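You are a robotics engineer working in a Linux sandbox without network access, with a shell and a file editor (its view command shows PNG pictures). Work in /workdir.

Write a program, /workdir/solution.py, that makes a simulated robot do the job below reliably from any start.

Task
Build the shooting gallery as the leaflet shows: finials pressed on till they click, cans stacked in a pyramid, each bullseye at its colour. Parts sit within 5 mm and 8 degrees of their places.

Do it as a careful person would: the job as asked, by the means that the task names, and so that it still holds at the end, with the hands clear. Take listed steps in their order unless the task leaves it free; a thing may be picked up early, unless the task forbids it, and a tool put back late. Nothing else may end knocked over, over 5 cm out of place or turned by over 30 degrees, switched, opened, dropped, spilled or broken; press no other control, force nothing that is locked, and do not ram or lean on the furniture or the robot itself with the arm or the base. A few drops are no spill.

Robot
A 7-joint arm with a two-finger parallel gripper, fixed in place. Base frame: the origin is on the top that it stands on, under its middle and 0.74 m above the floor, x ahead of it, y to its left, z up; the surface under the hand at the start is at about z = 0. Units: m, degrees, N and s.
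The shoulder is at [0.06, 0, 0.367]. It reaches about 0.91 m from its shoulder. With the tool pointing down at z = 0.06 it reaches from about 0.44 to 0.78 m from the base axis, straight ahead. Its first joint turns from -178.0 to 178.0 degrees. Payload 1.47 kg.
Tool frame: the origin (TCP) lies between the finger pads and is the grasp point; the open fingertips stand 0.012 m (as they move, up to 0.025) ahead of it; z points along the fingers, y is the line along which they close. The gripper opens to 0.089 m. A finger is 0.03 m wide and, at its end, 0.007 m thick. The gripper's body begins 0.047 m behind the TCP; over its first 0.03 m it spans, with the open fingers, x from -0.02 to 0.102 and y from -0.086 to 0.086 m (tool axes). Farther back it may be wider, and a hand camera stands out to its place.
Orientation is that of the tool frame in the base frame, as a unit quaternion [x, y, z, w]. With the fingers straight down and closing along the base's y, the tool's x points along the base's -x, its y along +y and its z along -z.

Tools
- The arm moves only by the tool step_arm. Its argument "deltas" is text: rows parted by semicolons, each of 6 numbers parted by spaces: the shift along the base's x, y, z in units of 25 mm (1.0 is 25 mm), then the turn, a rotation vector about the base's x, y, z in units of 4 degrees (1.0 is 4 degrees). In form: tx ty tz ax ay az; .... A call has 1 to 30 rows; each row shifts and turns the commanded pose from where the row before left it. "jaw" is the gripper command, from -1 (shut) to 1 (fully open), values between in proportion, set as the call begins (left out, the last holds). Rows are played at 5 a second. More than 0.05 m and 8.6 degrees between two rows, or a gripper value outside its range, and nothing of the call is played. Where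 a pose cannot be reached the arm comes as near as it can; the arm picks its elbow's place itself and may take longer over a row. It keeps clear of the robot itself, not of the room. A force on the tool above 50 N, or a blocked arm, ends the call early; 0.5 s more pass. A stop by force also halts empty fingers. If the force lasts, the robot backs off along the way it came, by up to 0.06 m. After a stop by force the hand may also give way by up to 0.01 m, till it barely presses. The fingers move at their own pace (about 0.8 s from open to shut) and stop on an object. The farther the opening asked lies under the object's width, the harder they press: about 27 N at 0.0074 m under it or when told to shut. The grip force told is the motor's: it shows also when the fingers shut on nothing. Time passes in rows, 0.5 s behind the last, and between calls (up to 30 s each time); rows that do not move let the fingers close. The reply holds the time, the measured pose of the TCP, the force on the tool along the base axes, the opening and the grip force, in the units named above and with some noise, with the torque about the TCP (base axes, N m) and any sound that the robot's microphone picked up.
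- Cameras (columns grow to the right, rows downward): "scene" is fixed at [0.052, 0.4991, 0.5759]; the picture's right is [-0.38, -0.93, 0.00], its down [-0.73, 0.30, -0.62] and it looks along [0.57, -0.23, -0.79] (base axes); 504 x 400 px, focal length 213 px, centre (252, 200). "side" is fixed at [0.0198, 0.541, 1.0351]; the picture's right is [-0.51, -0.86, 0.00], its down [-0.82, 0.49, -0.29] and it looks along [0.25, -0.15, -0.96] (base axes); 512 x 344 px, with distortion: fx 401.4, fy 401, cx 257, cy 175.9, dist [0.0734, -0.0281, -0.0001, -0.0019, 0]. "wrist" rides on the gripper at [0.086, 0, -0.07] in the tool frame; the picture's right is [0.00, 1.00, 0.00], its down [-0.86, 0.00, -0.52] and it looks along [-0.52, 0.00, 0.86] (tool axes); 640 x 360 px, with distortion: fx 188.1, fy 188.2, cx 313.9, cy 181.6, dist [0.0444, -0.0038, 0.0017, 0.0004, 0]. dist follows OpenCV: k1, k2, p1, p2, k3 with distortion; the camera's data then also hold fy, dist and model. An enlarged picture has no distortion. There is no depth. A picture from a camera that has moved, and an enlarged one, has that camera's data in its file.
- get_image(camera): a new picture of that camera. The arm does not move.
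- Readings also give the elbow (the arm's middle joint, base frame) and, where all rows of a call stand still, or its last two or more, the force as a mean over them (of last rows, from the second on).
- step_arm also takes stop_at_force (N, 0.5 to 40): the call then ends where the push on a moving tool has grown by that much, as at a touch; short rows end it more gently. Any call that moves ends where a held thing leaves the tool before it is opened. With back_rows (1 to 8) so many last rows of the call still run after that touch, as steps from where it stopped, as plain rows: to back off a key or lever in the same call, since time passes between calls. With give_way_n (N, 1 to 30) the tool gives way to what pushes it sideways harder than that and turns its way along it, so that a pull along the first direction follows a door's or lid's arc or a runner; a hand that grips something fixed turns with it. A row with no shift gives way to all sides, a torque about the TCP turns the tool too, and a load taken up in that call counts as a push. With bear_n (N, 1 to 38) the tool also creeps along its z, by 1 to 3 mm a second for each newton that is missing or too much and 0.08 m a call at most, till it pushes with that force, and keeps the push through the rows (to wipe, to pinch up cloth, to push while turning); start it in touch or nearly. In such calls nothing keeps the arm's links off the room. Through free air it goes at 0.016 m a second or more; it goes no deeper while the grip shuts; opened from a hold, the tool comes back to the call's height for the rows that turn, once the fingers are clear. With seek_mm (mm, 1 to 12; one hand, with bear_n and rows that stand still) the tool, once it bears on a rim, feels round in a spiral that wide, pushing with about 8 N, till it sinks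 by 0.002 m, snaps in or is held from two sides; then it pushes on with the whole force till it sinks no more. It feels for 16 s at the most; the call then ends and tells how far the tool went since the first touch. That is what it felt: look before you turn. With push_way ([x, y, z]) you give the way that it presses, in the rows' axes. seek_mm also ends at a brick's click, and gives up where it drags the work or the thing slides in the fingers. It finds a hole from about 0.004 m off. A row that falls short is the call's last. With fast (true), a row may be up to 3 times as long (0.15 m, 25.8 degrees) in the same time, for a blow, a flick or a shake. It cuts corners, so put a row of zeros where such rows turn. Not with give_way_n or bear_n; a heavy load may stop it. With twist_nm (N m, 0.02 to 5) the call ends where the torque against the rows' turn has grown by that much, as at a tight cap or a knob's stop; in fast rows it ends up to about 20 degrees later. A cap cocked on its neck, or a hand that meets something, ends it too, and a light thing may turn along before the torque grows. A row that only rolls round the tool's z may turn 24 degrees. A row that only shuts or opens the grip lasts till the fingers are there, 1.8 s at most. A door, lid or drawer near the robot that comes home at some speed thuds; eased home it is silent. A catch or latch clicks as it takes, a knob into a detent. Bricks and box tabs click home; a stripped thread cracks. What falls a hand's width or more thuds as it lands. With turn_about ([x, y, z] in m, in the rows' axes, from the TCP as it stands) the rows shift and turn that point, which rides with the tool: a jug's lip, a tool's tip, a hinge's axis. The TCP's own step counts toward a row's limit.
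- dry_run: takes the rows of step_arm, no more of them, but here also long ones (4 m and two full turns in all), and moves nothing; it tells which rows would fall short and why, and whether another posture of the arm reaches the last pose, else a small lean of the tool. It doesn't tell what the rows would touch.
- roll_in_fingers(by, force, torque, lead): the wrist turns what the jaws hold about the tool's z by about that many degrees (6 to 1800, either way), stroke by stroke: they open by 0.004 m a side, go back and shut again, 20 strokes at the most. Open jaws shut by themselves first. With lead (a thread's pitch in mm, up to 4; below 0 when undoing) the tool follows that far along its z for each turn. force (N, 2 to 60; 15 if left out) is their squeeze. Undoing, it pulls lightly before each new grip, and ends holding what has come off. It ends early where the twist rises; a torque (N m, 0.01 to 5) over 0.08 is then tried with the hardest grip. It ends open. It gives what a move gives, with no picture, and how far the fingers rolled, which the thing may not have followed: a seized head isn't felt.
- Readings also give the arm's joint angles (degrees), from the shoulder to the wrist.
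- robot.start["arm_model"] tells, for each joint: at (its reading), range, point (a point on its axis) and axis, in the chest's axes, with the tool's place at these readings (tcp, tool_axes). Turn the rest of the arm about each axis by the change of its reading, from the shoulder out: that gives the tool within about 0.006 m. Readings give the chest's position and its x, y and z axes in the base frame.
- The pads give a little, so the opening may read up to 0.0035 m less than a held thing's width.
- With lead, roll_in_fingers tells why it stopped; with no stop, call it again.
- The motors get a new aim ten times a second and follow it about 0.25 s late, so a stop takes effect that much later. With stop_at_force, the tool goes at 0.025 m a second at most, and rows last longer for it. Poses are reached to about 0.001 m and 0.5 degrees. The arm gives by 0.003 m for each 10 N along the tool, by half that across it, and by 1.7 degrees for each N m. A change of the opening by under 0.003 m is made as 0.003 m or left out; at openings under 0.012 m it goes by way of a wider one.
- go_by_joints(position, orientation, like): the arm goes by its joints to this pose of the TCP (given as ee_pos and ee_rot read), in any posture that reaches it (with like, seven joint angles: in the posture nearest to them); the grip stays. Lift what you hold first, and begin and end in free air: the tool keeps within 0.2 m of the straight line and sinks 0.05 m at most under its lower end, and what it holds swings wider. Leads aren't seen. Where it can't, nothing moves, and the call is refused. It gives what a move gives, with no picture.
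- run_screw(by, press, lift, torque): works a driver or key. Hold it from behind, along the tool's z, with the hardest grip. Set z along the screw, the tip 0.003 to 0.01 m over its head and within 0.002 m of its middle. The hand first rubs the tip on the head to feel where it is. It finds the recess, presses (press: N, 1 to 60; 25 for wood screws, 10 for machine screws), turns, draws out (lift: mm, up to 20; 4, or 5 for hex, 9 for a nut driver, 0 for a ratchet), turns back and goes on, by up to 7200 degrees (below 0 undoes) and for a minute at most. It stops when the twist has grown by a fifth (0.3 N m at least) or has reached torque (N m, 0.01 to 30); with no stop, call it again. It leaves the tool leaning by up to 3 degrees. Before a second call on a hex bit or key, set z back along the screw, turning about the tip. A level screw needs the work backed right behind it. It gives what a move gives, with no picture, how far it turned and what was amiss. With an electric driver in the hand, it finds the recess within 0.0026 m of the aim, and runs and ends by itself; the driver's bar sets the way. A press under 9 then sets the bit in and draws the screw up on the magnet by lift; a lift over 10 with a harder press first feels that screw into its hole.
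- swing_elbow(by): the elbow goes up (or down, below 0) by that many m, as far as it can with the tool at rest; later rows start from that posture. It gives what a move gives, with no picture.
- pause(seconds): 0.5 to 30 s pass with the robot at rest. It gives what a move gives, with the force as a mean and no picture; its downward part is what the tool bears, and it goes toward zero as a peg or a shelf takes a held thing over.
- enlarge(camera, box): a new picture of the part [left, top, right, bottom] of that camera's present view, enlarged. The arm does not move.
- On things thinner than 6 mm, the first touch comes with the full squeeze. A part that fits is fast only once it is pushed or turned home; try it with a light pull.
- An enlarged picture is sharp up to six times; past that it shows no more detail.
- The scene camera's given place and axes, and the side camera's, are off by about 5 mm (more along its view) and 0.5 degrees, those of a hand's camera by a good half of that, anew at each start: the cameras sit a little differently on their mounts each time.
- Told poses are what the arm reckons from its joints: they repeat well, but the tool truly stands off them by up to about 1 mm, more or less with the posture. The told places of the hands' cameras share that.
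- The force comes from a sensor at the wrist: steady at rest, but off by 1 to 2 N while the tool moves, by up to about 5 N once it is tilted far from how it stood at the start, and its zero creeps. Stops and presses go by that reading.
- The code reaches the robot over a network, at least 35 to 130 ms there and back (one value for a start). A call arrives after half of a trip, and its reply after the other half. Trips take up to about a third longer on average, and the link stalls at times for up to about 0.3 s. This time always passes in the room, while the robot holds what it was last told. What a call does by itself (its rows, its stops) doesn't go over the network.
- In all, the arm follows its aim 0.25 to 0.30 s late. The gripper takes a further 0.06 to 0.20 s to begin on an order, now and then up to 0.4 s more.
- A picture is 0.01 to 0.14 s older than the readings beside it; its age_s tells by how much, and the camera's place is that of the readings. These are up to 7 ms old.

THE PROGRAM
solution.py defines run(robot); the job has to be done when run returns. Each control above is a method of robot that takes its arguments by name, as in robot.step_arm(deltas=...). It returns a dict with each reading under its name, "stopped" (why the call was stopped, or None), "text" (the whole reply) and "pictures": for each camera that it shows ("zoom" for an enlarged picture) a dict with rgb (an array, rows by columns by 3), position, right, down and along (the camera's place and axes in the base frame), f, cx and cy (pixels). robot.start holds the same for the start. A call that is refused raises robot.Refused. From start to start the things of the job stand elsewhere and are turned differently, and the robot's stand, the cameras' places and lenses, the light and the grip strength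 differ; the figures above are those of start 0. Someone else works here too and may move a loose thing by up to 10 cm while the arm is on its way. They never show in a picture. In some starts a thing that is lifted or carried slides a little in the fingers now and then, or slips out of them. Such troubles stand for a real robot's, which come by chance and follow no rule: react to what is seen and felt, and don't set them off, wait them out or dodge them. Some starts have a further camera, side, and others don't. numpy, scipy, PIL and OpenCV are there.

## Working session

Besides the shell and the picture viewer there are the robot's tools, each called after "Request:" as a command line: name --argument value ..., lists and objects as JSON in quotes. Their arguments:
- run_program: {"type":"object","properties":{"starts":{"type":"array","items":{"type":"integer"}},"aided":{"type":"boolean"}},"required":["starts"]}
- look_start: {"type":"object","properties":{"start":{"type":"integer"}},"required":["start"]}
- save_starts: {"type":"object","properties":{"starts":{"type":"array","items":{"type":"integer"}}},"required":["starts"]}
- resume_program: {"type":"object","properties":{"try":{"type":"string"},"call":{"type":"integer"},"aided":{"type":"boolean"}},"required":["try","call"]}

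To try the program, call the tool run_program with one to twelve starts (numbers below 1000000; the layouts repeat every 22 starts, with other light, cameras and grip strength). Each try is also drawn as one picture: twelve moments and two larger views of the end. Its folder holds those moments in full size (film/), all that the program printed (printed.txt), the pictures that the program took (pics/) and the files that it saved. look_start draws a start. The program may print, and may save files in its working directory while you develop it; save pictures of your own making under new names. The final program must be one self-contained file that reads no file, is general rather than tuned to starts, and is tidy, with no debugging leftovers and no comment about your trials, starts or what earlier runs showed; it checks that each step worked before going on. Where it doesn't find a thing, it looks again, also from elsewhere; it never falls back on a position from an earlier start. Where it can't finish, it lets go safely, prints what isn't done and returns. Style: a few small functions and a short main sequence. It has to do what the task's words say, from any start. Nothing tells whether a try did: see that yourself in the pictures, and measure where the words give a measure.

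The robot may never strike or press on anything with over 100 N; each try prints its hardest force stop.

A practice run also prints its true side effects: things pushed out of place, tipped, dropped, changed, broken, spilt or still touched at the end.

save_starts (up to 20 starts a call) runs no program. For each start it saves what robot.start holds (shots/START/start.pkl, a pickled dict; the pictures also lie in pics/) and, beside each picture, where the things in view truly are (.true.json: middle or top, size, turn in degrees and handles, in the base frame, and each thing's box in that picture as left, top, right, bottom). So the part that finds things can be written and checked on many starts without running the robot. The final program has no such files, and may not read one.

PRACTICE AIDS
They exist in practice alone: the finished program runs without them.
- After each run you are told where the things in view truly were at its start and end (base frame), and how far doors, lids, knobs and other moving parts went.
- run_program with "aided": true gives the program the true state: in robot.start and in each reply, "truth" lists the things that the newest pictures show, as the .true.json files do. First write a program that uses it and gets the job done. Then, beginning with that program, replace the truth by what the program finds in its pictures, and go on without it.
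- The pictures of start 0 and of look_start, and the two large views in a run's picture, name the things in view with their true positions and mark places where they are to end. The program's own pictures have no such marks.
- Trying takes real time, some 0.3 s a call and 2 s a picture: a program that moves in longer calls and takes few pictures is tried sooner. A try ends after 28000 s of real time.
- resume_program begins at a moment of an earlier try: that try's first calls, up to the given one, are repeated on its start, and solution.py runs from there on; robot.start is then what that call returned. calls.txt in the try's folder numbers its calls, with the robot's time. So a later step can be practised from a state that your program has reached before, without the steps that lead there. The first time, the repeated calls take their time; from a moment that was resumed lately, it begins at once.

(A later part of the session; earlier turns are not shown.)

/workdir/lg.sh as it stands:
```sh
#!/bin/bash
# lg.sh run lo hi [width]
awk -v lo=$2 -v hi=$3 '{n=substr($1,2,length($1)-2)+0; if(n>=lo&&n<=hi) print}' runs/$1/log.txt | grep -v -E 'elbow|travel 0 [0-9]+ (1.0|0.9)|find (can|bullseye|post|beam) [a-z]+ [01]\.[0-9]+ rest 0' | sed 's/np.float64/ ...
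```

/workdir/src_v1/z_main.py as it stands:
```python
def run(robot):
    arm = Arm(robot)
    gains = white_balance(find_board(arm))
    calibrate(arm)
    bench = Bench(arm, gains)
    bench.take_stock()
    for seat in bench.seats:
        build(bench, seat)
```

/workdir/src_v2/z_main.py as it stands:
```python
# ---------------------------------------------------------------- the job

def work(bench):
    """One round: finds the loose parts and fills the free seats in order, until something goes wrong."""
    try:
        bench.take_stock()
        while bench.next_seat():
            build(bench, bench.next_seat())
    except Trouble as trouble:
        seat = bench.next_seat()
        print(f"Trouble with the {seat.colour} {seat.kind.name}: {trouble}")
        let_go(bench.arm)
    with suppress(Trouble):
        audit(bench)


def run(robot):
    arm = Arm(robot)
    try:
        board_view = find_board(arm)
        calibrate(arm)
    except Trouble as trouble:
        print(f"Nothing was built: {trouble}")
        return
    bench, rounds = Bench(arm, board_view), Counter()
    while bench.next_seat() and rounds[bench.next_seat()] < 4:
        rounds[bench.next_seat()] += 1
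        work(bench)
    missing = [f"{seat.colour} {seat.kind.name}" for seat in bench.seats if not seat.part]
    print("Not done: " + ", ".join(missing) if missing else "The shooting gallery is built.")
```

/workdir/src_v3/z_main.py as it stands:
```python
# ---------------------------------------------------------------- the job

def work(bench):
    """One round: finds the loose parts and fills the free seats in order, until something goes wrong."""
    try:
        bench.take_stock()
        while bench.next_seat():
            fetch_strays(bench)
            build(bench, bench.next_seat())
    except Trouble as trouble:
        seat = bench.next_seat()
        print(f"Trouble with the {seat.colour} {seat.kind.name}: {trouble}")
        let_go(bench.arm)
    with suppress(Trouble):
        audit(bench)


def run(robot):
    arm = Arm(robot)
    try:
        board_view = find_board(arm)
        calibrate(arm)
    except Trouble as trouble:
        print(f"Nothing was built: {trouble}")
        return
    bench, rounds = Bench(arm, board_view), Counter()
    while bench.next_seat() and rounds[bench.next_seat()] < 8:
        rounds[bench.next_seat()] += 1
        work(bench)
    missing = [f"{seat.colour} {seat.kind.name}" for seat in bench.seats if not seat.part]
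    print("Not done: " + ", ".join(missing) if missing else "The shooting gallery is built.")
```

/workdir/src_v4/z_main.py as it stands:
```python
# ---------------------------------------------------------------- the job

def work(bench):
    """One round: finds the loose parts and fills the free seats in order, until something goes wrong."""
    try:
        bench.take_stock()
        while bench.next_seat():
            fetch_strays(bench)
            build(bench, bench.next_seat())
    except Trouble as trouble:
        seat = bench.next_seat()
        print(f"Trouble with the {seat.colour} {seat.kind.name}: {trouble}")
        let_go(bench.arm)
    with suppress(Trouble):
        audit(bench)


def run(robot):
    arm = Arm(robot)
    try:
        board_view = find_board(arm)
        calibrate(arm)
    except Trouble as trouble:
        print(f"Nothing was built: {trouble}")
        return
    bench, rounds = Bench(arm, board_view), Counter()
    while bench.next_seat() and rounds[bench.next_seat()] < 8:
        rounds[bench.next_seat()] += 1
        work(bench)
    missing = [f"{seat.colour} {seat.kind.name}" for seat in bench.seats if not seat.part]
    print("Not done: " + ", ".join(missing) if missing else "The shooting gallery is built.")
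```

```bash
cd /workdir && F='elbow\|leaflet\|find can\|find bull\|find fin\|travel\|lined\|untw'; ./lg.sh 025_start7 500 835 | cut -c1-210 | grep -v "$F" | head -40; echo; ./lg.sh 025_start2 72 560 | cut -c1-210 | grep -v "$F\|find slat\|find beam" | head -50
```

```text
[500] Trouble: test drop beam [ 58. 69. 183. 1. 0. -19.]
[500] Trouble with the red beam: test
[540] plan beam red rest 0 cost 5.2 grip [ 69.9 -0. 7.6 31.3 -0. 177.3] pick [164. 105. 10.] yaw 178 tilt 21 roll 6 173 seat
[551] sight beam [ 3.82 1.74 0.78 -0. -0. -0.21] 0.83 [] 0
[551] plan beam red rest 0 cost 4.8 grip [ 69.9 -0. 7.6 31.3 -0. 177.3] pick [168. 106. 10.] yaw 179 tilt 20 roll 3 162 seat
[555] sight beam [-1.1 -0.17 0.69 -0. -0. -0.03] 0.71 [] 0
[562] closed 29.2 [ 0.38 -0.26 -0.51] [-0.7, -1.0, 0.1] [0.11, -0.1, 0.08] 28.1
[563] lifted 29.2 [-0.9, -1.1, -0.3] [0.11, -0.08, 0.06]
[567] in hand [-0.25 0.03 2.84 0.02 0.21 0.39] [0.8, 0.81, 0.77]
[572] lowered [-1.07 -0.75 12.25 0.28 0.14 0.03] [-0.9, -0.7, 0.5] [0.12, -0.13, 0.08] 29.2 True
[575] in hand [-0.23 -0.04 0.33 0.01 0.16 0.09] [0.72, 0.71, 0.71]
[578] lowered [ 0.05 -0.17 12.64 0.18 0.4 0.13] [-0.8, -0.7, 0.5] [0.13, -0.13, 0.07] 29.2 True
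[581] in hand [-0.18 -0.06 0.54 -0. 0.13 0.05] [0.71, 0.73, 0.7]
[585] lowered [-0.43 0.11 12.37 0.16 -0.05 0.07] [-1.2, -0.5, 0.2] [0.11, -0.19, 0.06] 29.2 True
[588] in hand [-0.19 -0.04 0.19 0. 0.16 0.03] [0.72, 0.74, 0.72]
[592] lowered [ 0.18 0.55 12.15 0.27 -0.12 0.08] [-1.0, -0.6, 0.4] [0.13, -0.14, 0.08] 28.8 True
[595] in hand [-0.12 0. 0.26 -0. 0.16 0.03] [0.71, 0.7, 0.7]
[600] lowered [-0.15 0.24 12.5 -0.3 0.05 0.2 ] [-0.9, -0.5, 0.6] [0.11, -0.09, 0.07] 28.4 True
[603] in hand [ 0.04 -0.33 0.47 -0.01 -0.05 0.18] [0.24, 0.22, 0.24]
[603] Trouble with the red beam: it cannot be made out in the hand
[688] inspect beam red -3 56 0:0.79 0:0.79 0:0.76 0:0.76 0:0.60
[688] Trouble with the red beam: there is no way to grip it
[725] plan beam red rest 0 cost 0.8 grip [ 0. 3.7 6.1 -88.9 0. 0. ] pick [ -3. 54. 169.] yaw 179 tilt 0 roll 0 215 [-160. -180.14 17.9 ]
[732] sight beam [-1.4 -0.18 0.91 0. 0.16 0. ] 0.91 [] 0
[736] closed 12.1 [ 0.09 0.2 -0.06] [0.1, -0.7, 0.0] [0.09, -0.03, 0.02] 27.7
[737] lifted 12.1 [0.0, -0.8, -1.1] [0.1, 0.0, 0.0]
[742] in hand [-0. 0.01 0.73 0.04 -0.01 0.14] [0.87, 0.87, 0.87]
[747] lowered [-0.17 -0.08 -8.63 -0.06 -0.03 -0.08] [0.1, -1.2, -1.5] [0.05, 0.04, -0.01] 12.1 False
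[832] inspect beam red -158 -169 0:0.84 0:0.84 0:0.78 0:0.78 0:0.78
[832] Trouble with the red beam: there is no way to grip it

[72] Trouble: test drop post [120. 54. 48. 0. -0. 180.]
[72] Trouble with the wood post: test
[154] inspect post wood 123 54 0:0.46 0:0.45 0:0.43 0:0.38 0:0.17
[172] inspect post wood 497 -44 3:0.16 3:0.14 1:0.14 1:0.14 1:0.13
[185] inspect post wood 370 69 1:0.48 1:0.48 1:0.42 1:0.42 1:0.29
[201] inspect post wood -144 186 4:0.25 4:0.24 2:0.24 2:0.22 2:0.22
[214] inspect post wood 175 188 3:0.19 1:0.16 4:0.16 1:0.16 1:0.16
[214] plan post wood rest 0 cost 0.4 grip [ 0. 0. 89.8 0. 0. 180. ] pick [-210. 135. 90.] yaw -180 tilt 0 roll 0 109 seat
[220] sight post [-0.32 0.18 -0.08 0. -0. -0.09] 0.86 [0.63] 0
[227] closed 28.0 [-0.06 0.08 0.29] [-0.2, 0.2, -0.3] [-0.06, -0.05, 0.0] 27.9
[228] lifted 28.0 [0.2, 0.0, -0.8] [0.0, 0.04, -0.01]
[235] in hand [-14.23 0.26 0.02 0.11 8.07 -0.07] [0.46, 0.71, 0.72]
[235] site [ 0.69 -0.22 -0.02] 0.44
[241] Trouble with the wood post: the arm was stopped in row 3: the force on the tool changed by as much as was asked
[284] find post wood 0.85 rest 3 [-266. 142. 1. -0. -0. 173.] 1:0.83 3:0.78 1:0.71 rivals 4
[310] find post wood 0.87 rest 3 [-266. 142. 1. -0. -0. 174.] 1:0.83 3:0.80 1:0.76 rivals 4
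[323] inspect post wood -295 150 0:0.33 0:0.32 1:0.32 2:0.31 1:0.31
[335] inspect post wood -262 149 0:0.39 0:0.33 0:0.32 0:0.32 0:0.31
[347] inspect post wood -300 153 0:0.31 0:0.30 0:0.30 0:0.29 0:0.26
[364] inspect post wood 370 55 1:0.39 2:0.31 1:0.30 1:0.30 1:0.22
[380] inspect post wood -145 186 3:0.27 4:0.24 4:0.21 2:0.20 4:0.20
[380] plan post wood rest 3 cost 1.2 grip [ 1.9 0. 84.3 -126.4 -0. -128.1] pick [-288. 144. 15.] yaw 174 tilt 1 roll 0 37 [-170.73 -174.71 20.49]
[385] sight post [ 0.68 1.73 0.56 -0. -0. 0.75] 0.8 [0.73 0.62 0.61 0.53] 3
[392] closed 28.0 [-0.02 0.14 -0.56] [-0.1, 0.2, -0.5] [-0.01, -0.03, 0.0] 27.7
[393] lifted 28.0 [-0.4, 0.3, -1.2] [-0.05, -0.06, 0.0]
[398] in hand [-0.24 0.04 0.75 -0. -0.03 0.26] [0.58, 0.54, 0.58]
[402] lowered [-0.55 -0.18 -9.08 0.01 -0.09 0.03] [-0.4, -0.5, -0.7] [0.06, -0.07, 0.03] 28.0 False
[484] inspect post wood -239 -161 4:0.35 2:0.33 2:0.30 4:0.29 2:0.25
[501] inspect post wood 370 64 1:0.41 1:0.40 1:0.38 2:0.34 1:0.32
[515] inspect post wood 500 -44 1:0.25 1:0.22 1:0.17 3:0.17 1:0.16
[532] inspect post wood -144 186 2:0.26 3:0.26 4:0.25 4:0.25 4:0.22
[548] inspect post wood 370 93 1:0.49 1:0.42 1:0.38 1:0.25 1:0.25
[548] Trouble with the wood post: none was found
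```

```bash
cd /workdir && F='elbow\|leaflet\|find can\|find bull\|find fin\|travel\|lined\|untw\|find beam'; ./lg.sh 025_start10 362 700 | cut -c1-210 | grep -v "$F" | head -34; echo; ./lg.sh 025_start16 1656 2440 | cut -c1-210 | grep -v "$F" | head -44
```

```text
[362] Trouble: test drop slat [ -0. 162. 89. 0. -0. -0.]
[362] Trouble with the blue slat: test
[404] find slat blue 0.65 rest 0 [ -0. 172. 0. 0. 0. 0.] rivals 0
[404] plan slat blue rest 0 cost 0.7 grip [-20. 0. 5.5 0. 0. 180. ] pick [-20. 172. 6.] yaw -180 tilt 0 roll 0 165 seat
[410] sight slat [ 0.34 0.98 0. -0. -0. -0.02] 0.44 [] 0
[410] Trouble with the blue slat: it is not where it should be
[452] find slat blue 0.64 rest 0 [ -0. 172. 1. 0. 0. 0.] rivals 0
[452] plan slat blue rest 0 cost 0.7 grip [-20. 0. 5.5 0. 0. 180. ] pick [-20. 172. 7.] yaw -180 tilt 0 roll 0 165 seat
[459] sight slat [ 1.47 1.24 0. -0. -0. -0.07] 0.44 [] 0
[459] Trouble with the blue slat: it is not where it should be
[500] find slat blue 0.67 rest 0 [ 0. 172. 1. 0. 0. 0.] rivals 0
[500] plan slat blue rest 0 cost 0.7 grip [-20. 0. 5.5 0. 0. 180. ] pick [-20. 172. 7.] yaw -180 tilt 0 roll 0 165 seat
[507] sight slat [ 0.42 1.06 0.03 -0. 0. -0.01] 0.46 [] 0
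[514] closed 10.8 [ 0.25 1. -0.76] [-2.0, -1.5, 10.6] [-0.46, -0.11, 0.04] 28.3
[514] Trouble with the blue slat: the jaws did not close on it
[558] find slat blue 0.85 rest 0 [ -2. 179. -13. -0. 0. 0.] rivals 0
[558] plan slat blue rest 0 cost 1.7 grip [-20. 0. 15.5 0. 0. 180. ] pick [-22. 179. 3.] yaw -180 tilt 0 roll 0 157 seat
[565] sight slat [-0.2 0.23 0.26 -0. 0. -0.08] 0.8 [] 0
[571] closed 6.0 [ 0.13 -0.32 -0.17] [-0.5, 1.5, 0.3] [-0.27, -0.08, 0.03] 26.7
[572] lifted 6.0 [-0.4, 1.6, 0.0] [-0.25, -0.04, 0.02]
[573] ! step_arm {'stopped': 'stopped in row 8: the held thing left the tool; the commanded pose is '}
[573] Trouble with the blue slat: the arm was stopped in row 8: the held thing left the tool
[656] inspect slat blue -23 188 0:0.08 0:0.07 0:0.04 0:0.04
[669] inspect slat blue -3 181 0:0.09 0:0.08 0:0.05 0:0.05
[681] inspect slat blue 0 48 0:0.07 0:0.07 0:0.01 0:-0.01
[681] Trouble with the blue slat: none was found

[1656] ! step_arm {'heard': 'thud'}
[1656] Trouble: test drop slat [ 0. 162. 173. -0. 0. -0.]
[1656] Trouble with the blue slat: test
[1698] find slat blue 0.86 rest 0 [ 0. 163. -1. 0. 0. -0.] rivals 0
[1732] find slat blue 0.86 rest 0 [ 1. 163. -1. 0. 0. -0.] rivals 0
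[1749] inspect bullseye blue -275 35 0:0.82 0:0.81 0:0.73 0:0.73
[1749] plan slat blue rest 0 cost 0.9 grip [20. 0. 6.8 0. 5. 0. ] pick [ 21. 163. 6.] yaw 0 tilt 5 roll 0 206 seat
[1755] sight slat [-0.29 0.45 0.27 -0. -0. 0.01] 0.98 [] 0
[1762] closed 5.9 [ 0.4 -0.03 0.6 ] [-0.5, 0.0, 1.8] [0.11, 0.06, -0.04] 27.1
[1763] lifted 5.9 [-0.6, 0.3, -1.4] [-0.05, -0.12, 0.0]
[1764] ! step_arm {'stopped': 'stopped in row 12: the held thing left the tool; the commanded pose is', 'heard': 'thud'}
[1764] Trouble with the blue slat: the arm was stopped in row 12: the held thing left the tool
[1858] inspect slat blue 0 192 1:0.53 1:0.53 0:0.42 0:0.42 1:0.20
[1858] find slat blue 0.53 rest 1 [ -1. 190. 39. -32. -10. -3.] 1:0.53 0:0.42 0:0.42 rivals 1
[1870] inspect bullseye blue -8 179 0:0.37 0:0.28 0:0.26 0:0.07
[1890] inspect bullseye blue -273 35 0:0.80 0:0.80 0:0.74 0:0.74
[1890] plan slat blue rest 1 cost 9.1 grip [24.9 0. 11.5 0. 15. 0. ] pick [ 24. 197. 44.] yaw 11 tilt 49 roll 43 208 seat
[1897] sight slat [ 2.21 -3.35 2.26 0.31 -1.09 -1.7 ] 0.48 [0.3] 1
[1897] plan slat blue rest 1 cost 9.8 grip [24.9 0. 11.5 0. 15. 0. ] pick [ 25. 194. 47.] yaw 9 tilt 45 roll 40 201 seat
[1905] sight slat [ 6.07 -0.55 1.08 0.02 -0.08 -0.12] 0.57 [] 1
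[1905] plan slat blue rest 1 cost 9.7 grip [24.9 0. 11.5 0. 15. 0. ] pick [ 31. 193. 48.] yaw 9 tilt 45 roll 40 203 seat
[1909] sight slat [ 3.27 -0.16 0.51 0. -0.01 -0.02] 0.53 [] 1
[1913] closed 0.0 [-0.28 -0.01 0.17] [-0.9, 0.4, -0.7] [-0.01, -0.16, -0.09] 22.7
[1913] Trouble with the blue slat: the jaws did not close on it
[2005] inspect slat blue 7 189 1:0.50 0:0.48 1:0.48 0:0.48
[2005] find slat blue 0.50 rest 1 [ 4. 189. 40. -32. -10. -3.] 0:0.48 1:0.48 0:0.48 rivals 1
[2017] inspect bullseye blue -69 181 2:0.36 2:0.30 0:0.18 0:0.16 0:0.10
[2034] inspect bullseye blue -273 36 0:0.80 0:0.79 0:0.73 0:0.73
[2034] shove [135.84 183.35 66.47] [-84.16 184.91 66.47] 89.5947788305771 15.000000000000018
[2134] inspect slat blue 2 191 1:0.50 1:0.50 0:0.49 0:0.44
[2134] find slat blue 0.50 rest 1 [ 1. 190. 39. -32. -10. -3.] 1:0.50 0:0.49 0:0.44 rivals 1
[2154] inspect bullseye blue -275 35 0:0.80 0:0.79 0:0.74 0:0.74
[2154] plan slat blue rest 1 cost 9.1 grip [24.9 0. 11.5 0. 15. 0. ] pick [ 26. 197. 43.] yaw 11 tilt 49 roll 43 209 seat
[2162] sight slat [ -4.09 9.92 -4.43 -20.82 7.15 -2.62] 0.69 [0.49] 0
[2162] plan slat blue rest 0 cost 5.8 grip [49.8 0. 29.8 0. 20. 0. ] pick [ 47. 198. 54.] yaw 12 tilt 40 roll 34 226 seat
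[2170] sight slat [ 1.18 2.8 2.1 -0.01 -0.15 0.2 ] 0.56 [] 0
[2170] plan slat blue rest 0 cost 5.7 grip [49.8 0. 29.8 0. 20. 0. ] pick [ 48. 201. 56.] yaw 12 tilt 39 roll 34 224 seat
[2174] sight slat [ 4.07 1.15 1.05 -0.01 -0.11 0.14] 0.6 [] 0
[2174] plan slat blue rest 0 cost 5.8 grip [49.8 0. 29.8 0. 20. 0. ] pick [ 52. 202. 58.] yaw 12 tilt 39 roll 34 220 seat
[2178] sight slat [ 2.25 0.53 0.44 -0.01 -0.07 0.1 ] 0.6 [] 0
[2184] closed 0.0 [ 0.06 -0.37 0.24] [-0.3, 0.0, -0.6] [0.05, -0.07, -0.04] 22.9
[2184] Trouble with the blue slat: the jaws did not close on it
[2278] inspect slat blue 1 193 1:0.52 1:0.52 1:0.52 1:0.52 0:0.47
[2278] find slat blue 0.52 rest 1 [ 3. 194. 15. 6. 40. -175.] 1:0.52 1:0.52 1:0.52 rivals 1
```

```bash
cd /workdir && wc -l src/*.py && ls runs | tail -12 && cat src/z_main.py
```

```text
  166 src/a_geometry.py
  217 src/b_vision.py
  273 src/c_kit.py
  204 src/d_arm.py
  112 src/e_setup.py
  143 src/g_search.py
  186 src/h_bench.py
  215 src/i_plan.py
  226 src/j_steps.py
   33 src/z_main.py
 1775 total
024_start18
024_start3
024_start6
024_start7
025_start1
025_start10
025_start12
025_start15
025_start16
025_start18
025_start2
025_start7
# ---------------------------------------------------------------- the job

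def work(bench, stuck):
    """One round: finds the loose parts and fills the free seats in order, until something goes wrong."""
    try:
        bench.take_stock()
        if stuck:
            dislodge(bench, bench.next_seat())
        while bench.next_seat():
            fetch_strays(bench)
            build(bench, bench.next_seat())
    except Trouble as trouble:
        seat = bench.next_seat()
        print(f"Trouble with the {seat.colour} {seat.kind.name}: {trouble}")
        let_go(bench.arm)
    with suppress(Trouble):
        audit(bench)


def run(robot):
    arm = Arm(robot)
    try:
        board_view = find_board(arm)
        calibrate(arm)
    except Trouble as trouble:
        print(f"Nothing was built: {trouble}")
        return
    bench, rounds = Bench(arm, board_view), Counter()
    while bench.next_seat() and rounds[bench.next_seat()] < 8:
        rounds[bench.next_seat()] += 1
        work(bench, stuck=rounds[bench.next_seat()] in (3, 5, 7))
    missing = [f"{seat.colour} {seat.kind.name}" for seat in bench.seats if not seat.part]
    print("Not done: " + ", ".join(missing) if missing else "The shooting gallery is built.")
```

```bash
cd /workdir && cat src/j_steps.py
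```

```text
# ---------------------------------------------------------------- the steps

SLIDES = [(0.3, 0.3, 2, 0.2, 0.2, 0.2), (1, 0.3, 7, 0.3, 3, 0.3), (5, 0.5, 8, 1, 9, 1)]
FRONT = at(0, -220, 300) @ turn(z=-90) @ turn(y=25) @ at(*-MOUNT[:3, 3])


def sight(bench, part, spread, others=()):
    """Looks closely at a part and corrects its pose. The other poses are tried if the known ones fit poorly."""
    kind, views = part.kind, bench.look(part.kind.cloud(part.pose), part)

    def fitted(pose):
        rest = kind.rest(pose)
        twist = min(rest.yaws.step / 3, 12) if len(rest.yaws) > 1 else 0
        return fit(views, rest.shapes, pose, [*spread, twist], kind.stance(pose))

    fits = [fitted(pose) for pose in (part.pose, *part.rivals)]
    if max(quality for _, quality in fits) < 0.8:
        fits += map(fitted, others)
    best = np.argmax([quality + 0.03 * (number == 0) for number, (_, quality) in enumerate(fits)])
    pose, quality = fits.pop(best)
    print('sight', kind.name, difference(part.pose, pose), round(quality, 2), np.array(sorted(q for _, q in fits)[::-1][:4]), kind.rests.index(kind.rest(pose))); _shot(views, kind.rest(pose).shapes, pose)  # dev
    if quality < 0.45 and shown(views, kind.rest(pose).shapes, pose):
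        raise Trouble("it is not where it should be")
    part.pose, part.rivals = pose, [other for other, worth in fits if worth > 0.8 * quality][:4]


def above(hand, part):
    """The hand pose drawn back until the fingers are clear of the part."""
    way = way_out(hand)
    return at(*way * max(HOVER, ((part.kind.cloud(part.pose) - hand[:3, 3]) @ way).max() + 12)) @ hand


def approach(bench, planner):
    """Brings the open hand over the part that the planner chooses. Returns a plan that fits what is seen from there."""
    for _ in range(12):
        plan = planner()
        part, before = plan.part, plan.part.pose
        print('plan', part.kind.name, part.colour, 'rest', part.kind.rests.index(part.kind.rest(before)), 'cost', round(plan.cost, 1), 'grip', difference(np.eye(4), plan.grip).round(1), 'pick', plan.pick[:3, 3].round(), 'yaw', round(heading(plan.pick[:, 0])), 'tilt', round(tilt(plan.pick)), 'roll', round(np.degrees(plan.pick[2, 1])), round(bench.arm.spare(plan.pick)), 'seat' if plan.seat in bench.seats else plan.seat.pose[:3, 3])  # dev
        bench.travel(above(plan.pick, part), plan.width + SLACK)
        sight(bench, part, [4, 4, 0.5, 0, 0], part.kind.ways(before) if part.kind in (FINIAL, CAN) else ())
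        plan.pick = part.pose @ inv(before) @ plan.pick
        if norm(part.kind.cloud(part.pose) - part.kind.cloud(before), axis=1).max() < 4:
            if bench.arm.reaches(plan.pick):
                return plan
            bench.failed_picks.append(plan.pick)
    raise Trouble("the arm cannot reach it")


def pick(bench, plan):
    """Grips the part and lifts it off, or out of its guides. Returns its pose in the hand."""
    arm, offset = bench.arm, plan.part.pose[:3, 3] - plan.seat.pose[:3, 3]
    must(arm.move(at(*-5 * way_out(plan.pick)) @ above(plan.pick, plan.part)))
    if not arm.move(plan.pick, 5, stop_at_force=6):
        arm.settle(plan.pick, [0, 0, 0])
    x, y, z = (inv(arm.hand) @ plan.pick)[:3, 3]
    if norm([x, y, z]) > 3:
        raise Trouble("the fingers did not get round it")
    arm.open_to(0)
    print('closed', round(arm.opening, 1), np.array([x, y, z]), arm.reading['wrist_force'], arm.reading['torque'], arm.reading['finger_force'])  # dev
    if not arm.holds(plan.width):
        raise Trouble("the jaws did not close on it")
    guided = plan.seat.depth - offset[2] if norm(offset[:2]) < 10 else 0
    must(arm.move(at(z=18 + max(guided, 0)) @ plan.pick, 5))
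    print('lifted', round(arm.opening, 1), arm.reading['wrist_force'], arm.reading['torque'])  # dev
    if not arm.holds(plan.width):
        raise Trouble("it slipped out of the fingers")
    return at(x, 0, z) @ inv(plan.grip)


def aim(bench, part, held, seat):
    """Measures the part in the hand, where it may have slid, and its seat. Returns both poses."""
    kind, shapes = part.kind, part.kind.rest(seat.pose).shapes
    views = bench.look(np.concatenate([kind.cloud(bench.arm.hand @ held), *(shape.points for shape in seat.shapes)]), part)
    hand = views[0].hand if views else bench.arm.hand
    pivot = at(*apply(hand, [0, 0, 8])) @ turn(z=heading(hand[:, 1]) - 90)
    fits = [fit(views, shapes, hand @ held, spread, pivot) for spread in SLIDES]
    pose, quality = fits[np.argmax([quality - 0.06 * number for number, (_, quality) in enumerate(fits)])]
    print('in hand', difference(hand @ held, pose), [round(float(q), 2) for _, q in fits]); _shot(views, shapes, pose)  # dev
    if quality < 0.4 and shown(views, shapes, pose) and seat in bench.seats:
        raise Trouble("it cannot be made out in the hand")
    for view in views:
        view.blockers += [solid.put(pose) for solid in kind.solids]
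    shift, quality = fit(views, seat.shapes, np.eye(4), [1.2, 1.2, 0.3, 0, 0, 0])
    seat.shapes and (print('site', shift[:3, 3], round(quality, 2)), _shot(views, seat.shapes, shift, True))  # dev
    return inv(hand) @ pose, (shift if quality > 0.5 else np.eye(4)) @ seat.pose


def lower(arm, held, goal, seat, play):
    """Lines the part up over its goal and lets it down till it bears. Returns whether it got there, within the play."""
    hand, height = goal @ inv(held), seat.depth + (6 if seat.depth else play + 2.5)
    must(arm.move(at(z=height) @ hand, 10, stop_at_force=10))
    arm.settle(at(z=height) @ hand, held[:3, 3])
    print('lined up', difference(at(z=height) @ goal, arm.hand @ held))  # dev
    stop = arm.move(at(z=-play - seat.push * 0.35) @ hand, 3 if seat.depth < 30 else 5, stop_at_force=seat.push)
    print('lowered', difference(goal, arm.hand @ held), arm.reading['wrist_force'], arm.reading['torque'], round(arm.opening, 1), bool(stop))  # dev
    if seat.kind in (POST, BULLSEYE) and seat.depth and play < arm.hand[2, 3] - hand[2, 3] < seat.depth + 3:
        arm.play([STILL] * 5, bear_n=seat.push, seek_mm=3, push_way=[0, 0, -1])
        print('sought', difference(goal, arm.hand @ held), arm.reading['wrist_force'], arm.reading['torque'], round(arm.opening, 1), arm.reading['text'][:400])  # dev
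    return arm.hand[2, 3] - hand[2, 3] < play


def place(bench, plan, held):
    """Carries the part over its seat, lowers it until it is home, and lets go."""
    arm, part, seat = bench.arm, plan.part, plan.seat
    bench.travel(at(z=plan.drop + seat.depth + 30) @ seat.pose @ inv(held), load=(part, held))
    for x, y in ((0, 0), (0, 0), (1.2, 0), (-1.2, 0), (0, 1.2), (0, -1.2)):
        held, goal = aim(bench, part, held, seat)
        home = lower(arm, held, at(x, y, plan.drop) @ goal, seat, max(3.5, seat.depth / 10) if seat in bench.seats else 8)
        if not arm.holds(plan.width):
            raise Trouble("it slipped out of the fingers")
        if home:
            arm.open_to(release_opening(plan.width))
            part.pose, part.rivals = goal, []
            return must(arm.move(above(arm.hand, part), 10))
        must(arm.move(at(z=seat.depth + 30) @ goal @ inv(held), 10))
    raise Trouble("it does not go in")


def press_on(bench, part):
    """Presses on a finial with the shut fingertips, harder and harder, until it clicks."""
    arm, hands = bench.arm, [at(*part.pose[:3, 3]) @ at(z=20) @ turned for turned in part.kind.turns]
    _, best = best_hand(bench, part, hands, 0, 0, np.inf)
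    if best is None:
        raise Trouble("it cannot be reached from above")
    bench.travel(at(z=15) @ hands[best], 1)
    arm.heard = ""
    for force in (16, 24, 32, 40):
        if "snap" not in arm.heard:
            arm.move(at(z=-2 - 0.45 * force) @ hands[best], 3, stop_at_force=force)
            print('pressed', force, difference(hands[best], arm.hand), arm.reading['wrist_force'], round(arm.opening, 1), arm.heard)  # dev
    must(arm.move(at(z=HOVER) @ hands[best], 10))
    if "snap" not in arm.heard:
        raise Trouble("it does not click")


def put_back(bench, plan, held):
    """Sets a part that is still in the jaws down where it came from."""
    if bench.arm.holds(plan.width):
        bench.travel(at(z=HOVER) @ plan.pick, load=(plan.part, held))
        bench.arm.move(plan.pick, 5, stop_at_force=5)


def let_go(arm):
    """Lowers whatever is in the jaws until it bears, opens them and lifts the hand."""
    if arm.reading["finger_force"] > 8:
        if arm.opening > 3 and arm.reading["wrist_force"][2] < 2:
            arm.move(at(z=-max(arm.hand[2, 3] - 6, 0)) @ arm.hand, 5, stop_at_force=3)
        arm.open_to(release_opening(arm.opening) + 4)
    arm.move(at(*way_out(arm.hand) * np.clip(200 - arm.hand[2, 3], 0, 50)) @ arm.hand, 10, stop_at_force=15)


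def sits_right(bench, part, seat, tolerance):
    """Looks at a part from the front and tells whether it is in its seat."""
    sight(bench, part, [0.6, 0.6, 3, 1, 1] if seat.depth else [4, 4, 0.4, 0, 0])
    error = difference(seat.pose, part.pose)
    print('RESULT', part.kind.name, part.colour, error)  # dev
    return norm(error[:3]) < tolerance and norm(error[3:]) < 1.5 * tolerance


def carry(bench, planner):
    """Takes a part to the place that the planner chooses. Returns the plan."""
    plan = approach(bench, planner)
    bench.failed_picks.append(plan.pick)
    part, held = plan.part, pick(bench, plan)
    try:
        place(bench, plan, held)
    except Trouble:
        put_back(bench, plan, held)
        raise
    bench.failed_picks.pop()
    return plan


def fetch_strays(bench):
    """Brings stray finials in as soon as possible, before the gallery is in the way."""
    for part in bench.strays():
        with suppress(NoRoom):
            carry(bench, lambda: fetch_plan(bench, part))


def shove(bench, part):
    first, last = shove_plan(bench, part)
    print('shove', first[:3, 3], last[:3, 3], heading(first[:, 0]), tilt(first))  # dev
    bench.travel(above(first, part), 1)
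    bench.arm.move(first, 5, stop_at_force=5)
    bench.arm.move(at(*last[:3, 3] - first[:3, 3]) @ bench.arm.hand, 5, stop_at_force=10)
    must(bench.arm.move(at(z=HOVER) @ bench.arm.hand, 10))


def dislodge(bench, seat):
    """Takes or pushes a fallen post, slat or beam out of a place where no usual grip works, and finds it anew."""
    for part in bench.loose(seat.kind, seat.colour):
        if part.kind in LONG and tilt(part.pose) > 5:
            try:
                carry(bench, lambda: pinch_plan(bench, part))
            except NoRoom:
                shove(bench, part)
            return bench.take_stock()


def build(bench, seat):
    """Fills a seat and checks the result. A part that sits amiss is taken up again."""
    for _ in range(7):
        plan = carry(bench, lambda: make_plan(bench, seat))
        if plan.seat is not seat:
            continue
        if seat.kind is FINIAL:
            press_on(bench, plan.part)
        bench.travel(bench.arm.within_reach(FRONT, 25), WIDEST)
        if sits_right(bench, plan.part, seat, 3.5) or seat.kind is FINIAL:
            seat.part = plan.part
            return
    raise Trouble("it does not come to sit right")


def audit(bench):
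    """Frees the seats of cans and bullseyes that are no longer in place."""
    seats = [seat for seat in bench.seats if seat.part and seat.kind in (CAN, BULLSEYE)]
    if seats:
        bench.travel(bench.arm.within_reach(FRONT, 25), WIDEST)
    for seat in seats:
        part, seat.part = seat.part, None
        with suppress(Trouble):
            seat.part = part if sits_right(bench, part, seat, 4.8) else None
```

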